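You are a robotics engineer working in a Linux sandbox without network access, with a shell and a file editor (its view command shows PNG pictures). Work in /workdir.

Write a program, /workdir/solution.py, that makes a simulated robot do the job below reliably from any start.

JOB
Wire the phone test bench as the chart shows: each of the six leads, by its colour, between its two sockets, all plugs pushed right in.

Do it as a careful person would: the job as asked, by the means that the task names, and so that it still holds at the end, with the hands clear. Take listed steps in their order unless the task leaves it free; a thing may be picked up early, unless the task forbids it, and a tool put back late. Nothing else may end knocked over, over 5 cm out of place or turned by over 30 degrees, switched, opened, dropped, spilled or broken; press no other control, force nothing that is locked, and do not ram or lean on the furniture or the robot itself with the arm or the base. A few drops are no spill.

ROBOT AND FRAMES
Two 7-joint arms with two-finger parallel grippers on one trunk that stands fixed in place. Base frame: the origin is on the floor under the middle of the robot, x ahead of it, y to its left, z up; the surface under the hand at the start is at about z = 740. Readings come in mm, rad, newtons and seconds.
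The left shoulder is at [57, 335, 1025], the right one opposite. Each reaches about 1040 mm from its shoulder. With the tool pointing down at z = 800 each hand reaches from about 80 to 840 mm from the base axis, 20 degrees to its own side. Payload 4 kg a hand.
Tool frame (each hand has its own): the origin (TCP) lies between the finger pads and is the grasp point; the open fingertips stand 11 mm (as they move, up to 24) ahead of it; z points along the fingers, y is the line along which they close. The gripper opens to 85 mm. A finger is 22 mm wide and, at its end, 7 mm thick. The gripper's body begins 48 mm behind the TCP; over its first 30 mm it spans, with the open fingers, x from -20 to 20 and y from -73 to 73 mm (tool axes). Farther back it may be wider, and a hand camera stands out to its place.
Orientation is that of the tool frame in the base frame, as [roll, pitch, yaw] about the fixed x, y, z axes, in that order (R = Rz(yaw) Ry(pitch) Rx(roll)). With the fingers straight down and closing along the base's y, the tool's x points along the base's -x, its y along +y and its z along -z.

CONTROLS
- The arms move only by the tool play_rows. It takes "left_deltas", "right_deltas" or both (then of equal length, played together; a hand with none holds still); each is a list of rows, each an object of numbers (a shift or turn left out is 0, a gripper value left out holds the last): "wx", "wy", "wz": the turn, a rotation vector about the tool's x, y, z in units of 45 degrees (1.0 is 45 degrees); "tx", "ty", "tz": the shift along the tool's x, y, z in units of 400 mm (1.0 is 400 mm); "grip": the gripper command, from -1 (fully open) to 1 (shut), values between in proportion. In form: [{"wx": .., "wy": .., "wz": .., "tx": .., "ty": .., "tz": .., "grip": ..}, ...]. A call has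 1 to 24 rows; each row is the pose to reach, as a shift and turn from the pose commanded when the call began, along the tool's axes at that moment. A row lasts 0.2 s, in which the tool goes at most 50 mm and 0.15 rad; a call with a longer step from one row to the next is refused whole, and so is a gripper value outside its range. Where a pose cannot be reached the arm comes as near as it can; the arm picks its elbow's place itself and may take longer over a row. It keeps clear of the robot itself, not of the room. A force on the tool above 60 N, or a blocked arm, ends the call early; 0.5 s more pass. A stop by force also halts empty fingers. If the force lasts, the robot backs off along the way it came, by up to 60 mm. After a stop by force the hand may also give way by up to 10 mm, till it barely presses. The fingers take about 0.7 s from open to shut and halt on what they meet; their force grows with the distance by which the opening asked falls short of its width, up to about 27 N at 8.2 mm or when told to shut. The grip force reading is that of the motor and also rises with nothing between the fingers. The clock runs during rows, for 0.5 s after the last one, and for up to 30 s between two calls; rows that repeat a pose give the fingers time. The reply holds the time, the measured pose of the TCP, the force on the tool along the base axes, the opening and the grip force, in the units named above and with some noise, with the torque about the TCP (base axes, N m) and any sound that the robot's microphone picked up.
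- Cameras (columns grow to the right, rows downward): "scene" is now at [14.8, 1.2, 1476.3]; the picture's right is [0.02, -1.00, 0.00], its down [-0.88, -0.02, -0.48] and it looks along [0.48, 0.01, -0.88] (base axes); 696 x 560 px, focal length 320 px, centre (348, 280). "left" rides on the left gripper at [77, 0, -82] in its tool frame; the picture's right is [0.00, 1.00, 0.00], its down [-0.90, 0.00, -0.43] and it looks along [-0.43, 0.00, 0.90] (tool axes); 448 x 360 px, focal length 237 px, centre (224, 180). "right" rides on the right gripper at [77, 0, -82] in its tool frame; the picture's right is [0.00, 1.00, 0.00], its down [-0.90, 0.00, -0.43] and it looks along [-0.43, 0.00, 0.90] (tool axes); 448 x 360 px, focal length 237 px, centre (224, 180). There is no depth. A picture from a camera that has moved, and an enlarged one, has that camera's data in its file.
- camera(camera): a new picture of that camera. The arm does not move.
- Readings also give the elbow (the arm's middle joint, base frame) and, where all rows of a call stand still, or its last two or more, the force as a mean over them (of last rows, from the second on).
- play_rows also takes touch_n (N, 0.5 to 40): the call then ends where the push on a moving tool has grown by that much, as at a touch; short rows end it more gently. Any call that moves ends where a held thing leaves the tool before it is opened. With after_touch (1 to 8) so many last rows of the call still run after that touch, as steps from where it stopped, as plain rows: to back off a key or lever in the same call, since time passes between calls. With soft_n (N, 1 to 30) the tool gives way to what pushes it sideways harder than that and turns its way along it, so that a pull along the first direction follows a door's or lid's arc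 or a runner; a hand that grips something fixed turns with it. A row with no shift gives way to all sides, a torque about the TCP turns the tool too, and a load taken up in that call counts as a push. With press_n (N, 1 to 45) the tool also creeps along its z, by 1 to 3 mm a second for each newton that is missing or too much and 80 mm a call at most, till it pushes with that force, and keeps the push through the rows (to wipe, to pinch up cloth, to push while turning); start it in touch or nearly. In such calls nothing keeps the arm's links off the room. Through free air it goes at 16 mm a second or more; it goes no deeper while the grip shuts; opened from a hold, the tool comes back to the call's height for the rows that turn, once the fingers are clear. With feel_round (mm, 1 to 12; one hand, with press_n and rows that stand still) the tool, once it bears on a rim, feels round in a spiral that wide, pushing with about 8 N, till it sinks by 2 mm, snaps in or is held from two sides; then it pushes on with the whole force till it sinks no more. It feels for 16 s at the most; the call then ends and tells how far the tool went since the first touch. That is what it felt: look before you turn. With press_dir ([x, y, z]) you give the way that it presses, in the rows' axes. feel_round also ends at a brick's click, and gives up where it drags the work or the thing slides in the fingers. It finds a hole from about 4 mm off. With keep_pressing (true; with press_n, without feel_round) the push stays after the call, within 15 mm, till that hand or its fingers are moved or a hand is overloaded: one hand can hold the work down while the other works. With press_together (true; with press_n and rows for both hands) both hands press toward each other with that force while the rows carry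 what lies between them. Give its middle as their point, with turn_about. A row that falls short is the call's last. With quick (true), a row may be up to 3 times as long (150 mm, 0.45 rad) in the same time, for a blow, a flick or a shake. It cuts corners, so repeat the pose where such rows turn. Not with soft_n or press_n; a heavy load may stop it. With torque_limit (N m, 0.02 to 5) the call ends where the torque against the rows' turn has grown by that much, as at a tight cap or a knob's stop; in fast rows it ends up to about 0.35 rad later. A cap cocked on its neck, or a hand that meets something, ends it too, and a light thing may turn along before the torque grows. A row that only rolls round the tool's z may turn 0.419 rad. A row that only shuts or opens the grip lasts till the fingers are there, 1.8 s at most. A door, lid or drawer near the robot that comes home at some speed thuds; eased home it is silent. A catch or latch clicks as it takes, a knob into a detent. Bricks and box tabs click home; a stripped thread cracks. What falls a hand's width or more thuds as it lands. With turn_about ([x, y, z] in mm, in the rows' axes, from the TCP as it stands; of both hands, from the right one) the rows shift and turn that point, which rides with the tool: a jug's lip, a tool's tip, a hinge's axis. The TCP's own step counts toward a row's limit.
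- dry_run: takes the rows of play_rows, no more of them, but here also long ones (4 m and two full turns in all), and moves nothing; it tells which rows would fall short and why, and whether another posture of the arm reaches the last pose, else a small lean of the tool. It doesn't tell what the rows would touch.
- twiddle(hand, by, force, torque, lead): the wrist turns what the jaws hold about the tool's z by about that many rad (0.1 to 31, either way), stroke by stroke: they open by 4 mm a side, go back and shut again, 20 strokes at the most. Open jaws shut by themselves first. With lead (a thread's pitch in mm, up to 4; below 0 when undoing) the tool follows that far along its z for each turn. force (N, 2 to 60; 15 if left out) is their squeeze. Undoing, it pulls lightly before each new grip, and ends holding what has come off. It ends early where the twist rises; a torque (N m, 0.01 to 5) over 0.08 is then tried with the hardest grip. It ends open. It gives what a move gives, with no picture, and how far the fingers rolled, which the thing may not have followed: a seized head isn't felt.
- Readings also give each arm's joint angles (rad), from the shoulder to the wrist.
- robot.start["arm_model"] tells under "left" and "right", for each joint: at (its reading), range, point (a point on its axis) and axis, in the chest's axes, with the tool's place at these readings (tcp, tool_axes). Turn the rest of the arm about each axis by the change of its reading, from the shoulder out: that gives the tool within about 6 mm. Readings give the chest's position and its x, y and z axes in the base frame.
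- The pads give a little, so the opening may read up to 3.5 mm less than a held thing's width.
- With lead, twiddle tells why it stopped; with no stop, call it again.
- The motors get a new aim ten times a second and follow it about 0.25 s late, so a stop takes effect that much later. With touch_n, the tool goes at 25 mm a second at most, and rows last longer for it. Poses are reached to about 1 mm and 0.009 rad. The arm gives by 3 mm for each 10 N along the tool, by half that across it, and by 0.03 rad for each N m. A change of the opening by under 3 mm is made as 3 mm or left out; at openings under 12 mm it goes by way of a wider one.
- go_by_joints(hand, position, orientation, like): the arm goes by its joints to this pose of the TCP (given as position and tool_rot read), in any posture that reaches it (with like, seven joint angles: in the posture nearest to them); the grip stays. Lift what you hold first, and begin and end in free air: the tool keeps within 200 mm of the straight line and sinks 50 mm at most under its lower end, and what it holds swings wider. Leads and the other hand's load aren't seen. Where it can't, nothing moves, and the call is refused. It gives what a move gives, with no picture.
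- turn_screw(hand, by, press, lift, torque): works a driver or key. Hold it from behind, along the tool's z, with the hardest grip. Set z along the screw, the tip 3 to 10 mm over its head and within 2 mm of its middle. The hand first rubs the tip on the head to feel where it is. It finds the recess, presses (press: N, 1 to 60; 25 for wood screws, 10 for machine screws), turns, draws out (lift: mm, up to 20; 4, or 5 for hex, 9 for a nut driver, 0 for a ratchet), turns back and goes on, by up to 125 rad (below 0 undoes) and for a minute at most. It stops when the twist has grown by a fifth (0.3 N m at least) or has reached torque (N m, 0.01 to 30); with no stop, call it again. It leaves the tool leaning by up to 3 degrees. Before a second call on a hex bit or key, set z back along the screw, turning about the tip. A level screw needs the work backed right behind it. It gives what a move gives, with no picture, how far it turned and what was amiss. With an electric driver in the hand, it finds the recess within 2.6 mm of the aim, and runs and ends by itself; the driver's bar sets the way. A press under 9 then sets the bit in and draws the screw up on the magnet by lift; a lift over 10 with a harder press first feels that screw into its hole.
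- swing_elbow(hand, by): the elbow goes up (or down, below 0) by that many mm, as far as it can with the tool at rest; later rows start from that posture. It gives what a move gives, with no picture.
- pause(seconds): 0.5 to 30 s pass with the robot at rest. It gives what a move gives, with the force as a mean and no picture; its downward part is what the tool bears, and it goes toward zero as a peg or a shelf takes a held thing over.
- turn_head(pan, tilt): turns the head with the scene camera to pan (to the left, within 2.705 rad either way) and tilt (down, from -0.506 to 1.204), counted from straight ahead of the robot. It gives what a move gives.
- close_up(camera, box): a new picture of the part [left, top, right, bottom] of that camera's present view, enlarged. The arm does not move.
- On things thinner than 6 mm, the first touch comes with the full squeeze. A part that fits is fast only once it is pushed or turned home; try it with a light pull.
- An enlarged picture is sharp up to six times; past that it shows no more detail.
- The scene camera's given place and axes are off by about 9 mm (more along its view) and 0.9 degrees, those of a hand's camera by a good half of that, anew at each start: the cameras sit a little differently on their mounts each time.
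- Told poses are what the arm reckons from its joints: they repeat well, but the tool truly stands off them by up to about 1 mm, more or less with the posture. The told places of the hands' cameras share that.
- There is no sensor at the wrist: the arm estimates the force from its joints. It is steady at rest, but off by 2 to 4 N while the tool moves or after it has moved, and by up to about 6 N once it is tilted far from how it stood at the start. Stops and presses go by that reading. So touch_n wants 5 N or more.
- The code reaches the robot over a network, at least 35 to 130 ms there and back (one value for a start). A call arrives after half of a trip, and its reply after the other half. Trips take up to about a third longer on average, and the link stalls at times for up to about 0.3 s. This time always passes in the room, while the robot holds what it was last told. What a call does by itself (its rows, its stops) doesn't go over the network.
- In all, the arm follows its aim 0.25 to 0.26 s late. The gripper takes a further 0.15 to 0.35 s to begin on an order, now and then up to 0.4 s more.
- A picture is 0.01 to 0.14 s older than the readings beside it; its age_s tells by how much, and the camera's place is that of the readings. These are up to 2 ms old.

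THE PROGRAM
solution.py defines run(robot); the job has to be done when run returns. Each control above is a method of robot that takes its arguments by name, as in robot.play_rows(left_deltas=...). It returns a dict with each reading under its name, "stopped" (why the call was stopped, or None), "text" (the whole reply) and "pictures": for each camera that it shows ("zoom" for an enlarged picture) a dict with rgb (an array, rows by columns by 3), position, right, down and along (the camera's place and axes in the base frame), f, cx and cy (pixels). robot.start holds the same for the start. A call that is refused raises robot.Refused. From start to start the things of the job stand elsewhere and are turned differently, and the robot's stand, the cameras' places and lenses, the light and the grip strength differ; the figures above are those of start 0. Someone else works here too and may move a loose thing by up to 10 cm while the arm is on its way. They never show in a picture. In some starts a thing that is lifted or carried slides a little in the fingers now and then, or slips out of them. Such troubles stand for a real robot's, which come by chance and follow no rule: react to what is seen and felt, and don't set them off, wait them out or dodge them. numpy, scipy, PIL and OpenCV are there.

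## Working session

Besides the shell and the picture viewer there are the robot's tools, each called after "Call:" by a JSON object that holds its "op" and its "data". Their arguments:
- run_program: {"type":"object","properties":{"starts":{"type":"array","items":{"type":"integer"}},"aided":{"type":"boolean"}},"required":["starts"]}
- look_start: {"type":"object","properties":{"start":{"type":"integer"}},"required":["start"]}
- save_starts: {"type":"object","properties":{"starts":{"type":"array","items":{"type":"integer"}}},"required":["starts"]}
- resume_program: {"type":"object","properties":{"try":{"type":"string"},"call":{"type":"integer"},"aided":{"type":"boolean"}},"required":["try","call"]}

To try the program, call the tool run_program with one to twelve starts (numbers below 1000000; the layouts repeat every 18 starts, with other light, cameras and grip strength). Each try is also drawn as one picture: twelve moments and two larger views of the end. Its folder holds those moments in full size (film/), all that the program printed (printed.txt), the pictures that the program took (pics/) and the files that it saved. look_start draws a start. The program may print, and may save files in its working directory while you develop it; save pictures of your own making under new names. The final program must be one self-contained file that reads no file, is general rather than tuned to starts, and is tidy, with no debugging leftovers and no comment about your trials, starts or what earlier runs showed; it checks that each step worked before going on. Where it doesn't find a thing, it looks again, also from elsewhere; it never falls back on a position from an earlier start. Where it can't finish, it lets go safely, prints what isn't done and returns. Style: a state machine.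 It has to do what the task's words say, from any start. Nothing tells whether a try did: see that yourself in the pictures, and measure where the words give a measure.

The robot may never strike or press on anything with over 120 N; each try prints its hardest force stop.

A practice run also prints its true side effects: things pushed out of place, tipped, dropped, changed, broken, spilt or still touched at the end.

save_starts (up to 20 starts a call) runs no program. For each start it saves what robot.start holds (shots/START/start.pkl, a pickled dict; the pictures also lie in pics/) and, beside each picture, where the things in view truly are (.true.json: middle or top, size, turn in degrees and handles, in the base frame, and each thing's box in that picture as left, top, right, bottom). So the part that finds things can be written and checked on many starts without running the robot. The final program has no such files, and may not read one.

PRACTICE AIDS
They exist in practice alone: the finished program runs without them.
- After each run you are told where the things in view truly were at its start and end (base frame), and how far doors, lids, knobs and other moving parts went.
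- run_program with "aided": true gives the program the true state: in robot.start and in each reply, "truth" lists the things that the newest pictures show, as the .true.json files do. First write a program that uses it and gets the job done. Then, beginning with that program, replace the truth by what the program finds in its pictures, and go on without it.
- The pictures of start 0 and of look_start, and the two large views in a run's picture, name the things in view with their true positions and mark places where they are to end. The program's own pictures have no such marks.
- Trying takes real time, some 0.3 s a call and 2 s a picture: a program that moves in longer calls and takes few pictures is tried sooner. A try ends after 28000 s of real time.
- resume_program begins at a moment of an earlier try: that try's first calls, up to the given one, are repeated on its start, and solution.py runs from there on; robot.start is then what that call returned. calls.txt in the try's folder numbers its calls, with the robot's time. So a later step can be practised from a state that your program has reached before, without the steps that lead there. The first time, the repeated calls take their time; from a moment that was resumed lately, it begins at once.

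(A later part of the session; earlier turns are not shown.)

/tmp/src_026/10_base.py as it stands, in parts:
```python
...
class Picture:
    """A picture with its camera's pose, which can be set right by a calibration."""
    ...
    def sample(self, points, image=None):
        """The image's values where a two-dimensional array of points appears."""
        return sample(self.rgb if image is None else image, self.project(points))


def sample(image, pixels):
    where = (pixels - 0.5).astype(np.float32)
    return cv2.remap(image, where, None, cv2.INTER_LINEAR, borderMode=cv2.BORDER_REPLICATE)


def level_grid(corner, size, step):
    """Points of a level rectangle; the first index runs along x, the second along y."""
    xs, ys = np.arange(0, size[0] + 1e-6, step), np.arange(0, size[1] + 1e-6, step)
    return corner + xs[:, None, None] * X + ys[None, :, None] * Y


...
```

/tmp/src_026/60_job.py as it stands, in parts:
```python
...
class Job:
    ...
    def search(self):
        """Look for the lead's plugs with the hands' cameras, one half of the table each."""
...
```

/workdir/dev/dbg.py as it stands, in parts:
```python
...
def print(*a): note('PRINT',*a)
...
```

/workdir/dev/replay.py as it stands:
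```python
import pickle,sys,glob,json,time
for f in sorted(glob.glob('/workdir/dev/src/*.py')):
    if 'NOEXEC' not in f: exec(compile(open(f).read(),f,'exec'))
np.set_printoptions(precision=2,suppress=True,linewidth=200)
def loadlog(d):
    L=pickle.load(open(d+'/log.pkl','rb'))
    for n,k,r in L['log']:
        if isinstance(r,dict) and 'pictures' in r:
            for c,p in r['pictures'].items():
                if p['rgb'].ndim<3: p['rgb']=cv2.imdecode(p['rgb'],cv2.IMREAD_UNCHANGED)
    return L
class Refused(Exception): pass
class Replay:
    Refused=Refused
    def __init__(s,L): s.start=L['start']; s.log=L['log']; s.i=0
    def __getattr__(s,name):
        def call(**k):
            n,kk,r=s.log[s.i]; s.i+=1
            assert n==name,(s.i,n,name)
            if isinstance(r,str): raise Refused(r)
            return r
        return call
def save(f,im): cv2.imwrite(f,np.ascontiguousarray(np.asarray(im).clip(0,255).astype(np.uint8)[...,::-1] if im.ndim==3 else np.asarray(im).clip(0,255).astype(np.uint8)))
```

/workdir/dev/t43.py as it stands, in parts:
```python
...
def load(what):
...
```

```bash
cd /workdir/dev; cat src/40_plugs.py src/45_table.py
```

```text
# --------------------------------------------------------------- seeing the plugs

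# Colours as they look once the table top is balanced to TABLE_PAINT.
PAINTS = {
    "green": [(68, 157, 86), (25, 75, 32)],
    "red": [(211, 68, 62), (120, 30, 26)],
    "white": [(250, 245, 236), (170, 163, 152)],
    "yellow": [(226, 186, 53), (150, 118, 26)],
    "blue": [(69, 112, 199), (36, 58, 108)],
    "black": [(63, 62, 61), (25, 24, 23)],
    "room": [TABLE_PAINT, (100, 81, 57), (116, 152, 128), (148, 177, 197), (105, 89, 153), (215, 125, 50)],
}


def likenesses(image, gain):
    """For each lead, how much each pixel has its colour rather than any other (0 to 1)."""
    def features(rgb):
        r, g, b = np.moveaxis(np.log(np.float32(rgb) + 5), -1, 0)
        return np.stack([r - g, b - g, 0.1 * (r + g + b)], -1)

    seen = features(image * np.float32(gain))
    apart = {name: np.sqrt(np.min([((seen - f) ** 2).sum(-1) for f in features(paints)], axis=0))
             for name, paints in PAINTS.items()}
    result = {}
    for colour in CHART:
        other = np.min([d for name, d in apart.items() if name != colour], axis=0)
        result[colour] = np.clip(2 * other / (other + apart[colour] + 0.02) - 0.5, 0, 1)
    return result


def plug_parts(kind):
    """The corners of a plug's three convex parts: body, metal tip and neck."""
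    def ring(x, width, height, bevel):
        w, h = width / 2, height / 2
        return [(x, sy * y, sz * z) for y, z in ((w, h - bevel), (w - bevel, h)) for sy in (-1, 1) for sz in (-1, 1)]

    s = SHAPES[kind]
    taper, narrowing, rounding = (3.0, 1.7, 0.29) if kind == "banana" else (1.5, 1.3, 0.05)
    body = [p for x, less in ((0, 1.5), (-0.75, 0), (0.75 - s.length, 0), (-s.length, 1.5))
            for p in ring(x, s.width - less, s.height - less, s.bevel)]
    tip = [p for x, less in ((0, 0), (s.pin - taper, 0), (s.pin, narrowing))
           for p in ring(x, s.pin_width - less, s.pin_height - less, rounding * (s.pin_height - less))]
    return np.array(body), np.array(tip), np.array(ring(-s.length, 7, 7, 2) + ring(-s.length - NECK, 5, 5, 1.5))


def beyond_hull(points, corners):
    """How far points of a plane lie outside the convex hull of the corners (inside: below 0)."""
    hull = cv2.convexHull(np.float32(corners))[:, 0]
    normals = np.float32(unit((np.roll(hull, -1, 0) - hull)[:, ::-1] * (1, -1)))
    return (np.tensordot(normals, np.float32(points), (1, -1)).T - (normals * hull).sum(1)).T.max(0)


class Sight:
    """One picture, made ready for fitting a plug of one colour."""

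    def __init__(self, picture, colour, gain):
        self.picture = picture
        self.tones = cv2.GaussianBlur(np.sqrt(picture.rgb.astype(np.float32)), (0, 0), 0.8)
        self.likeness = likenesses(self.tones ** 2, gain)[colour]

    def outline(self, pose, parts):
        """Points of the body's and the tip's outline: in the plug's frame, their normals, their part."""
        pixels = [self.picture.project(pose.at(part)) for part in parts]
        spacing = 1.3 / self.picture.mm_per_pixel(pose.p)
        found = []
        for index in (0, 1):
            order = cv2.convexHull(np.float32(pixels[index]), returnPoints=False)[:, 0]
            along = pixels[index][np.roll(order, -1)] - pixels[index][order]
            counts = np.round(np.linalg.norm(along, axis=1) / spacing).astype(int)
            edge = np.repeat(np.arange(len(order)), counts)
            share = ((np.arange(len(edge)) - (np.cumsum(counts) - counts)[edge] + 0.5) / counts[edge])[:, None]
            points = (1 - share) * parts[index][order[edge]] + share * parts[index][np.roll(order, -1)[edge]]
            normals = unit(along[edge][:, ::-1] * (1, -1))
            beyond = self.picture.project(pose.at(points)) + 0.3 * spacing * normals
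            keep = np.all((beyond > 3) & (beyond < self.picture.size - 3), axis=1)
            for cover in pixels[:index] + pixels[index + 1:]:
                keep &= beyond_hull(beyond, cover) > 0
            found.append((points[keep], normals[keep], np.full(keep.sum(), index)))
        return [np.concatenate(column) for column in zip(*found)]

    def edges(self, pose, parts, reach):
        """How far outward (mm) the edge is seen from each outline point, how clearly, and the slopes."""
        points, normals, part = self.outline(pose, parts)
        scale = self.picture.mm_per_pixel(pose.p)
        step = max(0.5 * scale, reach / 24)
        offsets = np.arange(-round(reach / step) - 5, round(reach / step) + 6) * step
        lines = self.picture.project(pose.at(points))[:, None] + normals[:, None] * offsets[:, None] / scale
        if not len(lines):
            return np.zeros(0), np.zeros(0), np.zeros((0, 6)), part
        tones, likeness = sample(self.tones, lines), sample(self.likeness, lines)
        change = np.linalg.norm(tones[:, 6:-4] - tones[:, 4:-6], axis=-1) / min(2 * step / scale, 3)
        inside, outside = likeness[:, :-10], likeness[:, 10:]
        fitting = np.where(part[:, None] == 0, (0.1 + inside) * (1.1 - outside), 0.6)
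        strength = np.sqrt(change) * fitting * np.exp(-0.5 * (offsets[5:-5] / (0.7 * reach)) ** 2)
        near = np.abs(np.arange(change.shape[1]) - strength.argmax(1)[:, None]) <= 3
        peak = np.maximum(change * near - 0.6 * (change * near).max(1, keepdims=True), 0) + 1e-9 * near
        clear = np.minimum(strength.max(1) / 0.45, 1)

        camera = self.picture.pose
        local = (pose.at(points) - camera.p) @ camera.R
        across = np.column_stack([normals, -(normals * local[:, :2]).sum(1) / local[:, 2]]) @ camera.R.T @ pose.R
        return peak @ offsets[5:-5] / peak.sum(1), clear, np.hstack([across, np.cross(points, across)]), part


def slide_seen(sight, kind, pose, roll):
    """How far a plug has slid along its axis: to where its body's ends and its tip show best."""
    shape, body = SHAPES[kind], plug_parts(kind)[0] @ turn(X, roll).T
    xs, slides = np.arange(-shape.length - 10, shape.pin + 14, 0.25), np.arange(-8, 12, 0.25)

    def steps(half_width, height):
        strip = pose.at(level_grid(np.array([xs[0], -half_width, height]), (np.ptp(xs), 2 * half_width), 0.25))
        slopes = ndimage.gaussian_filter1d(sight.picture.sample(strip, sight.tones), 1.5, axis=0, order=1)
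        return np.minimum(np.linalg.norm(slopes, axis=-1), 0.35).mean(1)

    top, tip = steps(0.7 * body[:, 1].max(), body[:, 2].max() - 0.7), steps(1.0, 0.0)
    shown = sum(np.interp(slides + x, xs, strip) for x, strip in ((0, top), (-shape.length, top), (shape.pin, tip)))
    return slides[np.argmax(shown - 0.012 * np.abs(slides))]


def side_seen(sight, kind, pose):
    """How far to its side a held plug is: to the line that mirrors it and the fingers best."""
    shape, step = SHAPES[kind], 0.125
    strip = level_grid(np.array([4 - shape.length, -16, 0]), (shape.length + shape.pin - 8, 32), step)[::8]
    slopes = ndimage.gaussian_filter1d(sight.picture.sample(pose.at(strip), sight.tones), 2.0, axis=1, order=1)
    edges = np.minimum(np.linalg.norm(slopes, axis=-1), 0.12)
    mirrored = sum(np.convolve(row, row) for row in edges - edges.mean(1, keepdims=True))
    sides = np.arange(len(mirrored)) * step / 2 - 16
    return sides[np.argmax(np.where(np.abs(sides) < 5, mirrored, -np.inf))]


def tip_seen(sight, kind, pose, roll):
    """How far to the side of that line the plug's tip is: to where both its edges show best."""
    half, step = (plug_parts(kind)[1] @ turn(X, roll).T)[:, 1].max(), 0.1
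    strip = level_grid(np.array([1.5, -10, 0]), (SHAPES[kind].pin - 3.5, 20), step)
    slopes = ndimage.gaussian_filter1d(sight.picture.sample(pose.at(strip), sight.tones), 2.0, axis=1, order=1)
    edges = np.minimum(np.linalg.norm(slopes, axis=-1), 0.15).mean(0)
    ys, sides = strip[0, :, 1], np.arange(-2.5, 2.5, step)
    shown = ndimage.gaussian_filter1d(np.interp(sides - half, ys, edges) * np.interp(sides + half, ys, edges), 2)
    return sides[np.argmax(shown)]


def is_reversed(sights, kind, pose):
    """Whether more of the lead's colour shows at the tip's end of a plug than at the cord's end."""
    def colour_at(x):
        strip = pose.at(level_grid(np.array([x - 1.5, -3, 0]), (3, 6), 0.5))
        return np.mean([cv2.blur(sight.picture.sample(strip, sight.likeness), (4, 1)).max(1) for sight in sights])

    return np.mean([colour_at(x) - colour_at(-SHAPES[kind].length - x) for x in (6, 12.5)]) > 0.2


def fit_plug(sights, kind, guess, spread, reaches, roll=0.0):
    """Fit a plug's outline to the pictures.

    The spread tells how far it may be from the guess: along its three axes (mm)
    and about them (degrees).  The plug is rolled by some degrees within its frame.
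    Returns the pose, and the share of the body's outline that is found again in
    the pictures.
    """
    parts, pose = [part @ turn(X, roll).T for part in plug_parts(kind)], guess
    stiffness = np.diag(1 / np.r_[spread[:3], np.radians(spread[3:])] ** 2)
    for reach in reaches:
        found, clear, slopes, part = (np.concatenate(c) for c in zip(*[s.edges(pose, parts, reach) for s in sights]))
        if len(found) < 8:
            return guess, 0.0
        away = guess.inverse() @ pose
        drift, step = np.r_[away.p, rotation_vector(away.R)], np.zeros(6)
        for tolerance in (0.5, 0.3, 0.2, 0.15):
            weights = clear / (1 + ((found - slopes @ step) / (tolerance * reach)) ** 2) ** 2 / (0.5 * reach) ** 2
            step = np.linalg.solve(slopes.T * weights @ slopes + stiffness,
                                   slopes.T @ (weights * found) - stiffness @ drift)
        pose = pose @ Pose(step[:3], Rotation.from_rotvec(step[3:]).as_matrix())
    agrees = clear * np.exp(-0.5 * ((found - slopes @ step) / (0.35 * reach)) ** 2)
    return pose, float(agrees[part == 0].sum() / max((part == 0).sum(), 8))
# ------------------------------------------------------- the table seen from above

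Plug = namedtuple("Plug", "colour kind pose score")
PLAN_CORNER, PLAN_SIZE = np.array([TABLE_EDGE + 2, -600, 6]), (480, 1160)


def plug_stamp(outlines, colour):
    """Weights that add up to 1 on a plug whose body, tip and neck have these corners."""
    cells = np.moveaxis(np.mgrid[-35:36, -35:36], 0, -1)
    body, tip, neck = (beyond_hull(cells, corners) for corners in outlines)
    around = (body > 0) & (body < 4) & (tip > 0) & (neck > 0)
    body, tip, neck = body < -0.5, (tip < 0) & (body > 0), (neck < -0.5) & (body > 0)
    metal = 0.0 if colour == "white" else -0.2
    return np.float32(sum(weight * area / max(area.sum(), 1)
                          for weight, area in ((0.8, body), (0.2, neck), (-0.8, around), (metal, tip))))


class Table:
    """A plan of the table from the head's camera, 1 mm to the cell, with the leads on it."""

    def __init__(self, cameras, bench):
        self.cameras, self.bench = cameras, bench
        self.first = None
        self.corner = self.eye = None
        self.likeness, self.others = {}, {}   # colour: where that lead is seen, and where any other is

    def look(self, camera="scene"):
        """Make a new plan.  A hand's camera gives only the open table that it sees past its fingers."""
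        self.corner = self.bench.origin + PLAN_CORNER
        grid = level_grid(self.corner, PLAN_SIZE, 1.0)
        whole = self.cameras.whole(camera)
        self.eye, plan = whole.pose.p, whole.sample(grid)
        for along in (350, -380, 0):
            part = cube_round(self.bench.origin + (-75, along, 10), (215, 200, 0))
            picture = self.cameras.enlarge(camera, whole, part)
            shown = picture.shows(grid, 3)
            plan[shown] = picture.sample(grid)[shown]
        x, y, _ = np.moveaxis(grid - self.bench.origin, -1, 0)
        seen = (x < CASE_FRONT - 3) & (np.abs(y) < 490) & whole.shows(grid)
        if camera != "scene":
            seen &= whole.project(grid)[..., 1] < 0.58 * whole.size[1]
        self.cameras.gain[camera] = TABLE_PAINT / np.median(plan[seen], axis=0)
        plan = cv2.GaussianBlur(plan * np.float32(self.cameras.gain[camera]), (0, 0), 0.6)
        if self.first is None:
            self.first = plan
        if camera == "scene":
            seen |= cv2.GaussianBlur(np.abs(np.log((plan + 10) / (self.first + 10))).max(-1), (0, 0), 1) > 0.2
        self.likeness = {colour: likeness * seen for colour, likeness in likenesses(plan, np.ones(3)).items()}
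        solid = {colour: ndimage.grey_opening(np.maximum(2 * likeness - 1, 0), 2)   # without mixed edge pixels
                 for colour, likeness in self.likeness.items()}
        self.others = {colour: sum(solid.values()) - own for colour, own in solid.items()}

    def cell(self, points):
        """Where in the plan points appear, as (row, column)."""
        rays = np.asarray(points, float) - self.eye
        return (self.eye + rays * (self.corner[2] - self.eye[2]) / rays[..., 2:] - self.corner)[..., :2]

    def point(self, cell, height):
        """The point at this height over the table that appears in a cell."""
        ray = self.corner + np.r_[cell, 0] - self.eye
        return self.eye + ray * (self.bench.origin[2] + height - self.eye[2]) / ray[2]

    def clutter(self, colour, frame, xs, half_width):
        """How many square mm of other leads lie in a strip along a frame's x."""
        zone = frame.at([(x, y, 0) for x in range(*xs) for y in np.arange(-half_width, half_width)])
        return ndimage.map_coordinates(self.others[colour], self.cell(zone).T, order=1).sum()

    def floor_beside(self, plug):
        """How low the fingertips may come beside a plug without catching another lead's cord."""
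        half_width = (SHAPES[plug.kind].width + OPENING) / 2 + 9
        crowded = self.clutter(plug.colour, plug.pose - 3 * Z, (-27, -9), half_width) > 8
        return self.bench.origin[2] + (4.4 if crowded else 0.8)

    def resting_point(self, cell, half_height):
        """The same for something that lies on an instrument, if that is seen there, or on the table."""
        for case in CASES:
            x, y, _ = self.point(cell, case.height + half_height) - self.bench.origin
            if CASE_FRONT < x < case.back and case.right < y < case.left:
                return self.point(cell, case.height + half_height)
        return self.point(cell, half_height)

    def loose_plugs(self, colour, plugged):
        """The plugs of a lead that are in none of its sockets, as far as they are seen."""
        likeness = self.likeness[colour].copy()
        kinds = [SOCKETS[name].kind for name in CHART[colour].sockets if name not in plugged]
        for name in set(CHART[colour].sockets) & set(plugged):
            ends = self.cell(self.bench.place(name) + np.outer((0, 32), Z))[:, ::-1].astype(int)
            cv2.line(likeness, tuple(ends[0]), tuple(ends[1]), 0, 26)
        padded = np.pad(likeness, 48)
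        blobs = cv2.GaussianBlur(likeness, (0, 0), 3.5)
        spots = []
        for _ in range(5):
            row, column = np.unravel_index(blobs.argmax(), blobs.shape)
            if blobs.max() < 0.4:
                break
            cv2.circle(blobs, (int(column), int(row)), 24, 0, -1)
            patch = padded[row:row + 97, column:column + 97]
            spots.append({kind: self.match_plug(patch, np.array([row, column]), colour, kind) for kind in set(kinds)})
        best, best_total = [], 0
        for choice in product(range(len(spots) + 1), repeat=len(kinds)):
            plugs = [spots[i][kind] for i, kind in zip(choice, kinds) if i < len(spots) and spots[i][kind].score > 0.4]
            total = sum(plug.score for plug in plugs)
            if total > best_total and (len(plugs) < 2 or np.linalg.norm(plugs[0].pose.p - plugs[1].pose.p) > 10):
                best, best_total = plugs, total
        return best

    def match_plug(self, patch, cell, colour, kind):
        shape, parts, best = SHAPES[kind], plug_parts(kind), None
        middle = self.resting_point(cell, shape.height / 2)
        for heading in range(0, 360, 5):
            axes = turn(Z, heading)
            pose = Pose(middle + shape.length / 2 * axes[:, 0], axes)
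            stamp = plug_stamp([self.cell(pose.at(part)) - cell for part in parts], colour)
            match = cv2.matchTemplate(patch, stamp, cv2.TM_CCORR)
            if best is None or match.max() > best.score:
                shift = np.r_[np.unravel_index(match.argmax(), match.shape), 13] - 13
                best = Plug(colour, kind, pose + shift, float(match.max()))
        return best

    def cord_pieces(self, colour):
        """Frames, with x along the cord, at which a lead lies straight on the open table."""
        likeness = self.likeness[colour][:int(CASE_FRONT - TABLE_EDGE) - 15].astype(np.float32)
        ridge = cv2.GaussianBlur(likeness, (0, 0), 1.5)
        field = cv2.GaussianBlur(edge_field(np.dstack([100 * likeness ** 2] * 3), 1.5, 0.3), (0, 0), 5)
        found = (ridge > 0.25) & (ridge == ndimage.maximum_filter(ridge, 7)) & (np.linalg.norm(field, axis=-1) > 0.3)
        return [Pose(self.point(cell, 2.0), turn(Z, -heading_of(field[tuple(cell)]) / 2))
                for cell in np.argwhere(found)]

    def trace(self, colour, ends):
        """The cells of a lead's cord between two points, in steps of 2 mm."""
        cost = 1 / (0.03 + cv2.GaussianBlur(self.likeness[colour], (0, 0), 1.0)[::2, ::2] ** 2)
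        number = np.arange(cost.size).reshape(cost.shape)
        here = number[1:-1, 1:-1].ravel()
        ways = [(0, 1), (1, 0), (1, 1), (1, -1)]
        there = np.concatenate([here + rows * cost.shape[1] + columns for rows, columns in ways])
        here, lengths = np.tile(here, 4), np.repeat(np.linalg.norm(ways, axis=1), len(here))
        graph = sparse.csr_matrix((lengths * (cost.flat[here] + cost.flat[there]), (here, there)), (cost.size,) * 2)
        first, last = (number[tuple(np.clip(cell // 2, 1, np.array(cost.shape) - 2).astype(int))]
                       for cell in self.cell(ends))
        before = dijkstra(graph, directed=False, indices=last, return_predecessors=True)[1]
        path = [first]
        while path[-1] != last:
            path.append(before[path[-1]])
        return 2 * np.column_stack(np.unravel_index(path, cost.shape))

    def lies_on(self, upper, lower, cords):
        """Whether one lead's cord or plug is seen across the cord of another."""
        cells = cords[lower]
        cells = np.vstack([cells, (cells[1:] + cells[:-1]) // 2])
        hidden = cells[self.likeness[upper][tuple(cells.T)] > self.likeness[lower][tuple(cells.T)] + 0.4]
        return bool(np.any(np.linalg.norm(hidden[:, None] - cords[upper], axis=-1) < 8))
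```

```bash
cd /workdir/dev; cat pv.py; cat t41.py; ls ../runs | tail -30; python3 pv.py 026_start73 630+2
```

```text
# python3 pv.py run idx idx ... : montage of the pictures at/after those log indices
exec(open('replay.py').read())
def pics(run,ids,cols=4,out='/tmp/a.png'):
    L=pickle.load(open(glob.glob('/workdir/runs/'+run)[0]+'/log.pkl','rb'))['log']; ims=[]
    for i in ids:
        n=1
        if isinstance(i,tuple): i,n=i
        while n:
            if isinstance(L[i][2],dict) and L[i][0] in('close_up','camera'):
                c,p=list(L[i][2]['pictures'].items())[0]; im=cv2.imdecode(p['rgb'],cv2.IMREAD_UNCHANGED)
                if im.shape[1]==448: im=im[::-1,::-1]
                im=cv2.resize(im,(448,360),interpolation=cv2.INTER_AREA).copy(); cv2.putText(im,f'{run[-2:]}:{i}',(3,14),0,0.5,(255,0,255)); ims.append(im); n-=1
            i+=1
    return ims
def sheet(ims,cols=4,out='/tmp/a.png'):
    while len(ims)%cols: ims.append(ims[0]*0)
    save(out,np.vstack([np.hstack(ims[i:i+cols]) for i in range(0,len(ims),cols)]))
if __name__=='__main__':
    ims=[]
    for a in sys.argv[1:]:
        if 'start' in a: run=a
        else: ims+=pics(run,[tuple(map(int,a.split('+'))) if '+' in a else int(a)])
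    sheet(ims)
exec(open('replay.py').read())
import re
ims=[]
for d in sorted(glob.glob('/workdir/runs/02[0-3]_*')):
    N=open(d+'/notes.txt').read()
    m=re.search(r'== black phone minus.*call (\d+)',N)
    if not m: continue
    n=int(m.group(1)); order=re.findall(r'== (blue \w+ \w+|yellow phone) (\w)',N[:m.start()])
    D=pickle.load(open(d+'/log.pkl','rb')); L=D['log']
    i=max(i for i in range(n) if L[i][0]=='camera' and L[i][1]['camera']=='scene')+2
    p=L[i][2]['pictures']['zoom']; p['rgb']=cv2.imdecode(p['rgb'],cv2.IMREAD_UNCHANGED)
    P=Picture(p,D['error']['scene']); g=level_grid(D['origin']+(-50,-360,33),(140,190),0.65)
    im=P.sample(g)[::-1,::-1].copy()
    cv2.putText(im,d[-10:].replace('start','')+' '+''.join({'blue te':'T','blue ph':'P','yellow ':'y'}[a[:7]]+b for a,b in order),(2,12),0,0.45,(255,0,255)); ims.append(im)
while len(ims)%6: ims.append(ims[0]*0)
save('/tmp/a.png',np.vstack([np.hstack(ims[i:i+6]) for i in range(0,len(ims),6)]))
023_start54
023_start55
023_start62
023_start68
023_start77
024_start43
025_start43
025_start55
025_start57
025_start58
025_start60
025_start61
025_start63
025_start64
025_start65
025_start66
025_start68
025_start77
026_start67
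026_start69
026_start70
026_start72
026_start73
026_start74
026_start75
026_start76
026_start78
026_start79
026_start80
026_start86
```

View /tmp/a.png

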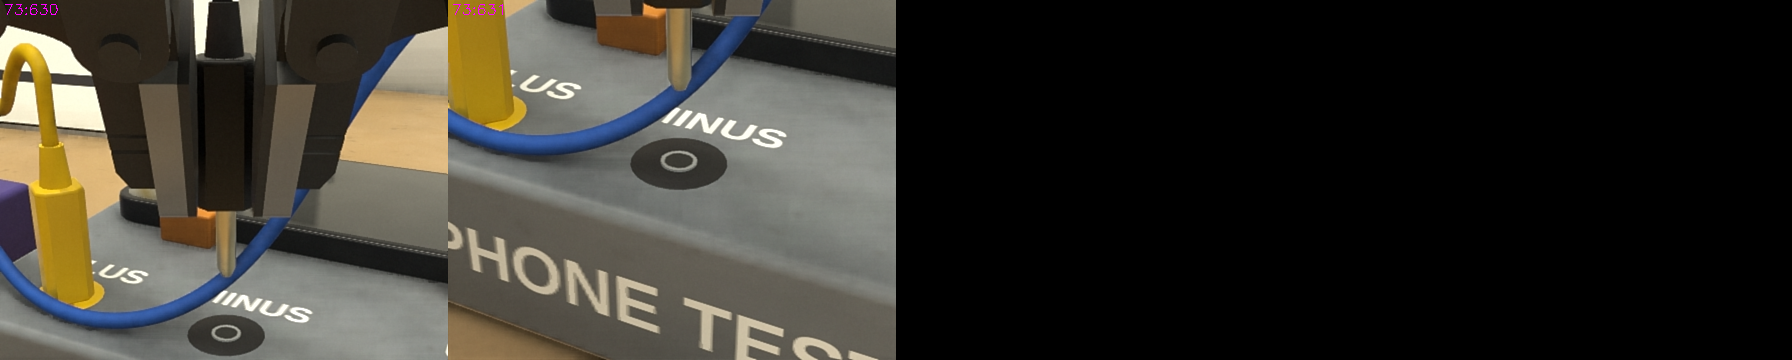

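```bash
cd /workdir/dev; cat > t57.py <<'E'
exec(open('replay.py').read())
import re
ims=[]
for d in sorted(glob.glob('/workdir/runs/02[56]_*')):
    N=open(d+'/notes.txt').read()
    m=re.search(r'== black phone minus.*call (\d+)',N)
    if not m: continue
    n=int(m.group(1)); order=re.findall(r'== (blue \w+ \w+|yellow phone \w+) (\w)',N[:m.start()])
    lay=''
    for mm in re.finditer(r'== blue.*?(?=\n==|\Z)',N[:m.start()],re.S):
        if '  lay ' in mm.group(0): lay+='L'
    D=pickle.load(open(d+'/log.pkl','rb')); L=D['log']
    i=max(i for i in range(n) if L[i][0]=='camera' and L[i][1]['camera']=='scene')+2
    p=L[i][2]['pictures']['zoom']; p['rgb']=cv2.imdecode(p['rgb'],cv2.IMREAD_UNCHANGED)
    P=Picture(p,D['error']['scene']); g=level_grid(D['origin']+(-90,-380,33),(230,290),0.9)
    im=P.sample(g)[::-1,::-1].copy()
    cv2.putText(im,d[-10:].replace('start','')+' '+''.join({'blue te':'T','blue ph':'P','yellow ':'y'}[a[:7]]+b for a,b in order)+' '+lay,(2,12),0,0.5,(255,0,255),2); ims.append(im)
while len(ims)%6: ims.append(ims[0]*0)
save('/tmp/a.png',np.vstack([np.hstack(ims[i:i+6]) for i in range(0,len(ims),6)]))
E
python3 t57.py
```

```text
(no output)
```

View /tmp/a.png

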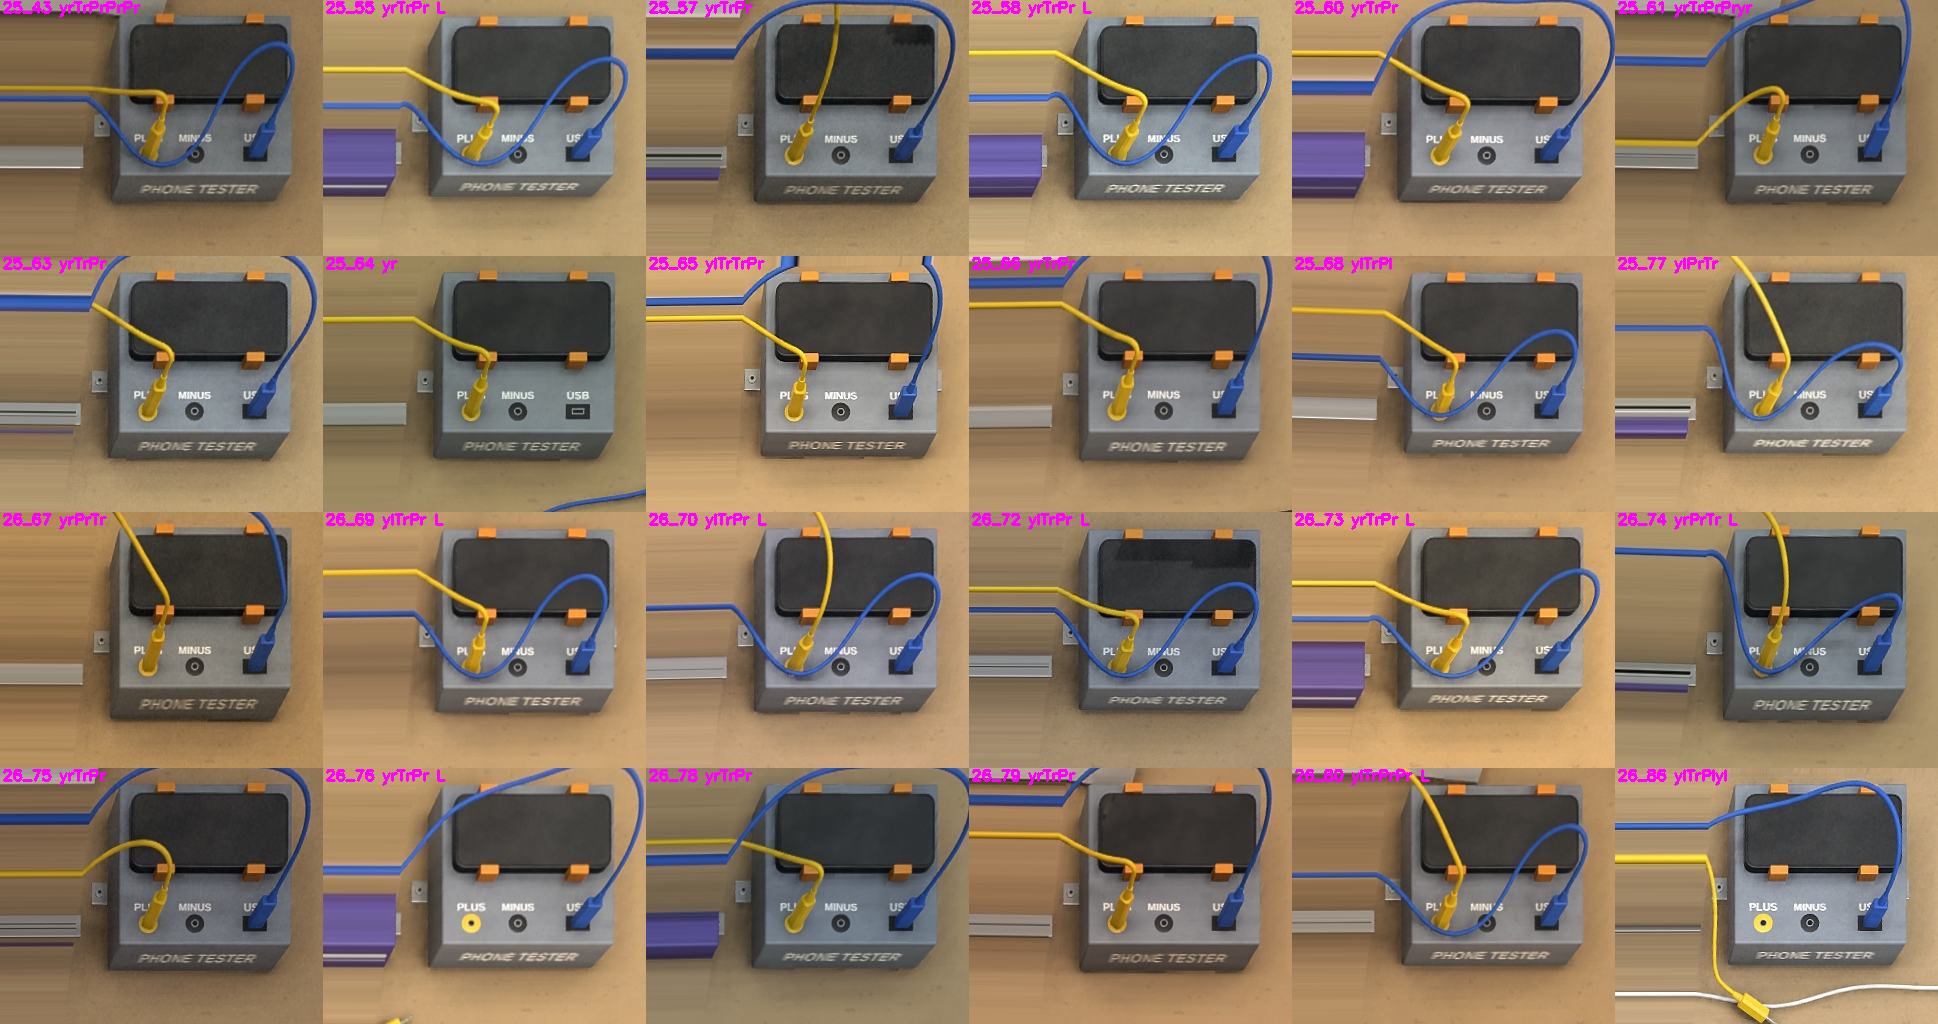

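```bash
cd /workdir/runs; ls 026_start67 026_start67/film; sed -n '/== black phone minus/,$p' 026_start67/notes.txt | cut -c1-170 | head -60
```

```text
026_start67:
calls.txt
film
film.png
log.pkl
notes.txt
pics
printed.txt
solution.py

026_start67/film:
00_0s.png
01_55s.png
02_97s.png
03_176s.png
04_263s.png
05_402s.png
06_522s.png
07_691s.png
08_838s.png
09_981s.png
10_1118s.png
11_1237s.png
== black phone minus right 45 1.3 [-220.45 -310.31    5.5 ] -110 floor 0.8 call 657 1141.2
  fine [-220.43 -312.17    6.7 ] [-0.02  0.23  0.97] 0.65 moved [ 0.02 -1.87  1.2 ] flat 6.843631805301698 0.65
  grip 45 1.3 13.0 [-0.71 -1.24  0.  ] 0.55 None [ 5.77  0.   33.03]
  hold [-1.25 -0.83  0.  ] -0.8 13.0 [-2.5 -2.  -0.8]
  crowd 0 1
  hold [ 0.5   0.03 -0.  ] -0.7 13.0 [ 1.1 -1.3  0.7]
  socket [ 0.57 -0.55 -0.  ] 0.94
  rim 0.24 [ 4.  -1.6 -0.7]
  poke 4.0 2.82 [ 1.9 -1.5  4.2]
  poke 6.5 4.54 [ 2.9 -1.   5.9]
  found 0 0.0 -0.2
  push 1.0 [-5.36  0.02 -0.  ] [0.4 0.7 9.4] False
  push -0.5 [-5.1   0.02  0.04] [-0.1  0.7 10.6] False
  push -2.0 [-5.22  0.27  0.12] [-0.3  0.8 12. ] False
  push -3.5 [-4.86  0.29 -0.04] [-1.1  0.8 14.1] False
  push -5.0 [-4.8   0.32 -0.19] [-1.3  0.7 15.3] False
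  push -6.5 [-3.86  0.22 -0.57] [-2.7  0.7 17.9] False
  push -8.0 [-3.8   0.15 -0.62] [-3.4  0.8 19.5] False
  hold [-0.25  0.    0.  ] -0.7 13.0 [ 4.4 -0.6  1.9]
  wiggle Y -4 4.2 [ 1.3  1.2 14.2] False
  wiggle Y 0 1.0 [2.7 1.7 6.8] True
  push -3.0 [-0.87 -0.08 -1.08] [3.1 1.7 3.9] True
  push -4.5 [-0.91 -0.04 -1.13] [1.9 1.7 6.8] True
  push -6.0 [-0.93 -0.13 -1.06] [1.4 1.8 8.5] True
  push -7.5 [-0.89 -0.13 -1.14] [ 0.2  1.8 11.5] True
  push -9.0 [-0.89 -0.13 -1.14] [-0.4  1.9 13.1] True
  push -10.5 [-0.93 -0.09 -1.09] [-1.4  1.9 16.3] True
  withdraw [-0.71 -0.    0.71] None [ 5.1 -1.2 -1.4]
  seated phone plus -0.1 0.73 0.41 [(-0.1, 0.73), (2.1, 0.5), (5.4, 0.42)]
  seated meter out -0.1 0.64 0.32 [(-0.1, 0.64), (2.4, 0.57), (5.5, 0.48)]
  seated supply usb -1.4 0.26 0.51 [(-1.4, 0.26), (3.6, 0.18), (6.7, 0.17)]
  seated tester in 0.3 0.93 0.59 [(0.3, 0.93), (3.0, 0.59), (6.6, 0.48)]
  seated phone usb -0.0 0.77 0.52 [(-0.0, 0.77), (3.5, 0.44), (4.2, 0.45)]
  seated tester out 0.5 0.65 0.45 [(0.5, 0.65), (3.1, 0.43), (6.5, 0.36)]
  seated supply earth 0.0 0.71 0.34 [(0.0, 0.71), (0.8, 0.63), (6.2, 0.45)]
  seated earth point -0.1 0.62 0.17 [(-0.1, 0.62), (3.0, 0.47), (5.9, 0.43)]
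  seated meter in 0.1 0.58 0.26 [(0.1, 0.58), (3.2, 0.63), (6.4, 0.59)]
  seated supply plus 0.0 0.74 0.41 [(0.0, 0.74), (2.0, 0.55), (5.5, 0.47)]
  seated supply minus -0.7 0.71 0.35 [(-0.7, 0.71), (2.5, 0.46), (5.5, 0.43)]
  seated phone minus 0.9 0.67 0.35 [(0.9, 0.67), (1.4, 0.62), (5.5, 0.47)]
PRINT All twelve plugs are in.
END 12 1233.5 1284 cpu 65
```

```bash
cd /workdir/runs; sed -n '/== black phone minus/,$p' 026_start80/notes.txt | cut -c1-170 | head -60
```

```text
== black phone minus left 45 1.7 [-195.41 -322.69    5.5 ] -105 floor 0.8 call 609 1029.1
  fine [-195.84 -321.15    5.82] [-0.03  0.32  0.95] 0.68 moved [-0.43  1.53  0.32] flat 6.212541309150652 0.68
  grip 45 1.6 12.8 [ 0.59 -0.33 -0.  ] 0.92 None [ 5.08 -0.   33.33]
  hold [0.25 0.98 0.  ] 1.1 12.8 [ 0.7 -0.9  0.9]
  crowd 65 1
  hold [0.25 0.08 0.  ] 1.1 12.8 [ 1.1 -3.4 -3.1]
  socket [-0.16 -0.4   0.  ] 0.93
  rim 0.02 [ 0.8 -3.7 -1.5]
  poke 4.0 3.54 [ 0.1 -3.1  0.4]
  poke 6.5 4.1 [-0.2 -3.   2. ]
  found 0 0.0 -1.3
  push 1.0 [-6.04 -0.23  0.04] [-3.7  2.   8.3] False
  push -0.5 [-5.76 -0.23  0.01] [-4.1  2.5  9.6] False
  push -2.0 [-5.32 -0.13 -0.07] [-4.6  3.1 11. ] False
  push -3.5 [-4.88 -0.14 -0.05] [-4.   3.4 13. ] False
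  push -5.0 [-4.58 -0.14  0.05] [-4.2  3.8 14.3] False
  push -6.5 [-4.22 -0.09  0.09] [-4.5  4.4 16.1] False
  push -8.0 [-4.25 -0.3   0.36] [-4.2  3.4 17.1] False
  push -9.5 [-2.19  0.08  0.31] [-2.8  2.2 15.7] False
  push -11.0 [-2.23  0.17  0.36] [-3.6  3.  17.9] False
  push -12.5 [-0.63  0.17  0.16] [-3.1  2.1 17. ] True
  withdraw [-0.71 -0.    0.71] None [ 0.3 -4.1 -2.3]
  seated meter in -0.1 0.57 0.38 [(-0.1, 0.57), (2.5, 0.46), (4.5, 0.43)]
  seated supply plus -0.5 0.61 0.36 [(-0.5, 0.61), (2.6, 0.37), (6.0, 0.34)]
  seated phone plus -0.4 0.57 0.26 [(-0.4, 0.57), (0.6, 0.53), (5.7, 0.35)]
  seated meter out 0.4 0.58 0.28 [(0.4, 0.58), (2.1, 0.43), (5.0, 0.34)]
  seated supply usb -0.2 0.47 0.51 [(-0.2, 0.47), (1.6, 0.35), (5.3, 0.24)]
  seated tester in -0.0 0.81 0.5 [(-0.0, 0.81), (1.1, 0.56), (5.3, 0.29)]
  seated tester out -0.3 0.8 0.57 [(-0.3, 0.8), (0.9, 0.54), (5.2, 0.35)]
  seated phone usb 1.7 0.77 0.58 [(1.7, 0.77), (2.1, 0.78), (3.8, 0.52)]
  seated supply earth -0.3 0.62 0.37 [(-0.3, 0.62), (3.1, 0.36), (6.3, 0.36)]
  seated earth point 0.2 0.36 0.24 [(0.2, 0.36), (2.6, 0.23), (6.2, 0.2)]
  seated supply minus -0.6 0.58 0.36 [(-0.6, 0.58), (3.2, 0.33), (5.6, 0.35)]
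  seated phone minus 1.2 0.62 0.35 [(1.2, 0.62), (2.2, 0.66), (6.0, 0.51)]
PRINT All twelve plugs are in.
END 12 1102.5 1259 cpu 77
```

```bash
cd /workdir/dev; cat > t58.py <<'E'
import glob,re,sys,numpy as np,collections
V=collections.defaultdict(list)
for d in sorted(glob.glob('/workdir/runs/'+sys.argv[1]+'_*')):
    for m in re.finditer(r'seated (\w+ \w+) (\S+) (\S+) (\S+) (.*)',open(d+'/notes.txt').read()):
        V[m.group(1)].append((float(m.group(2)),d[-10:].replace('start',''),m.group(5)))
for k,v in V.items():
    a=np.array([x[0] for x in v]); print(k.ljust(13),len(a),np.round(np.percentile(a,[0,10,50,90,100]),1),[(x[0],x[1]) for x in v if x[0]>0.7])
E
python3 t58.py '02[56]'; cat t48.py | head -30
```

```text
meter in      29 [-0.3 -0.2  0.2  0.7  1.6] [(0.9, '25_55'), (1.6, '25_77'), (1.0, '26_73')]
supply plus   29 [-0.7 -0.5 -0.4  0.1  0.4] []
phone plus    26 [-1.8 -0.6 -0.3  0.1  0.6] []
meter out     26 [-1.4 -0.1  0.2  0.5  3.2] [(0.8, '25_55'), (3.2, '26_76')]
supply usb    29 [-1.4 -0.4  0.6  1.7  1.7] [(1.3, '25_55'), (1.5, '25_60'), (1.3, '25_65'), (0.9, '25_68'), (1.5, '25_77'), (1.0, '26_72'), (1.2, '26_73'), (1.7, '26_76'), (1.7, '26_76'), (1.7, '26_76'), (1.7, '26_76'), (1.7, '26_76'), (1.6, '26_78'), (0.8, '26_86')]
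tester in     29 [-0.5 -0.3  0.2  0.8  1.4] [(1.4, '25_61'), (1.3, '25_61'), (0.8, '25_64'), (0.8, '26_70'), (0.9, '26_79')]
tester out    29 [-1.  -0.8 -0.5  0.3  0.6] []
phone usb     28 [-0.8 -0.6 -0.1  0.8  1.7] [(0.8, '25_43'), (1.3, '25_58'), (0.8, '26_79'), (1.7, '26_80')]
supply earth  28 [-1.  -0.6 -0.1  0.1  0.2] []
earth point   28 [-0.5 -0.4 -0.1  0.2  0.7] []
supply minus  27 [-0.8 -0.6 -0.3  0.1  0.3] []
phone minus   27 [-0.7 -0.5 -0.2  0.6  1.2] [(0.9, '26_67'), (1.2, '26_80')]
import re,glob,numpy as np
R=[]
for f in sorted(glob.glob('/workdir/runs/02[0-3]_*/notes.txt')):
    cur=None;last=None;wig=0
    for l in open(f):
        if l.startswith('  wiggle'): wig+=1
        if l.startswith('  push'):
            m=re.match(r'\s+push (\S+) \[(.*?)\] \[(.*?)\] (\w+)',l); last=(-float(m[2].split()[0]),float(m[3].split()[2]),m[4]); cur0=cur
        elif last and not l.startswith('  '):
            if wig: R.append((last[0],last[1],last[2],wig,f.split('/')[-2],cur0))
            last=None;wig=0
        if l.startswith('== '): cur=l.split('[')[0].strip()
R.sort(reverse=True); print(len(R)); 
for r in R: print(*r)
```

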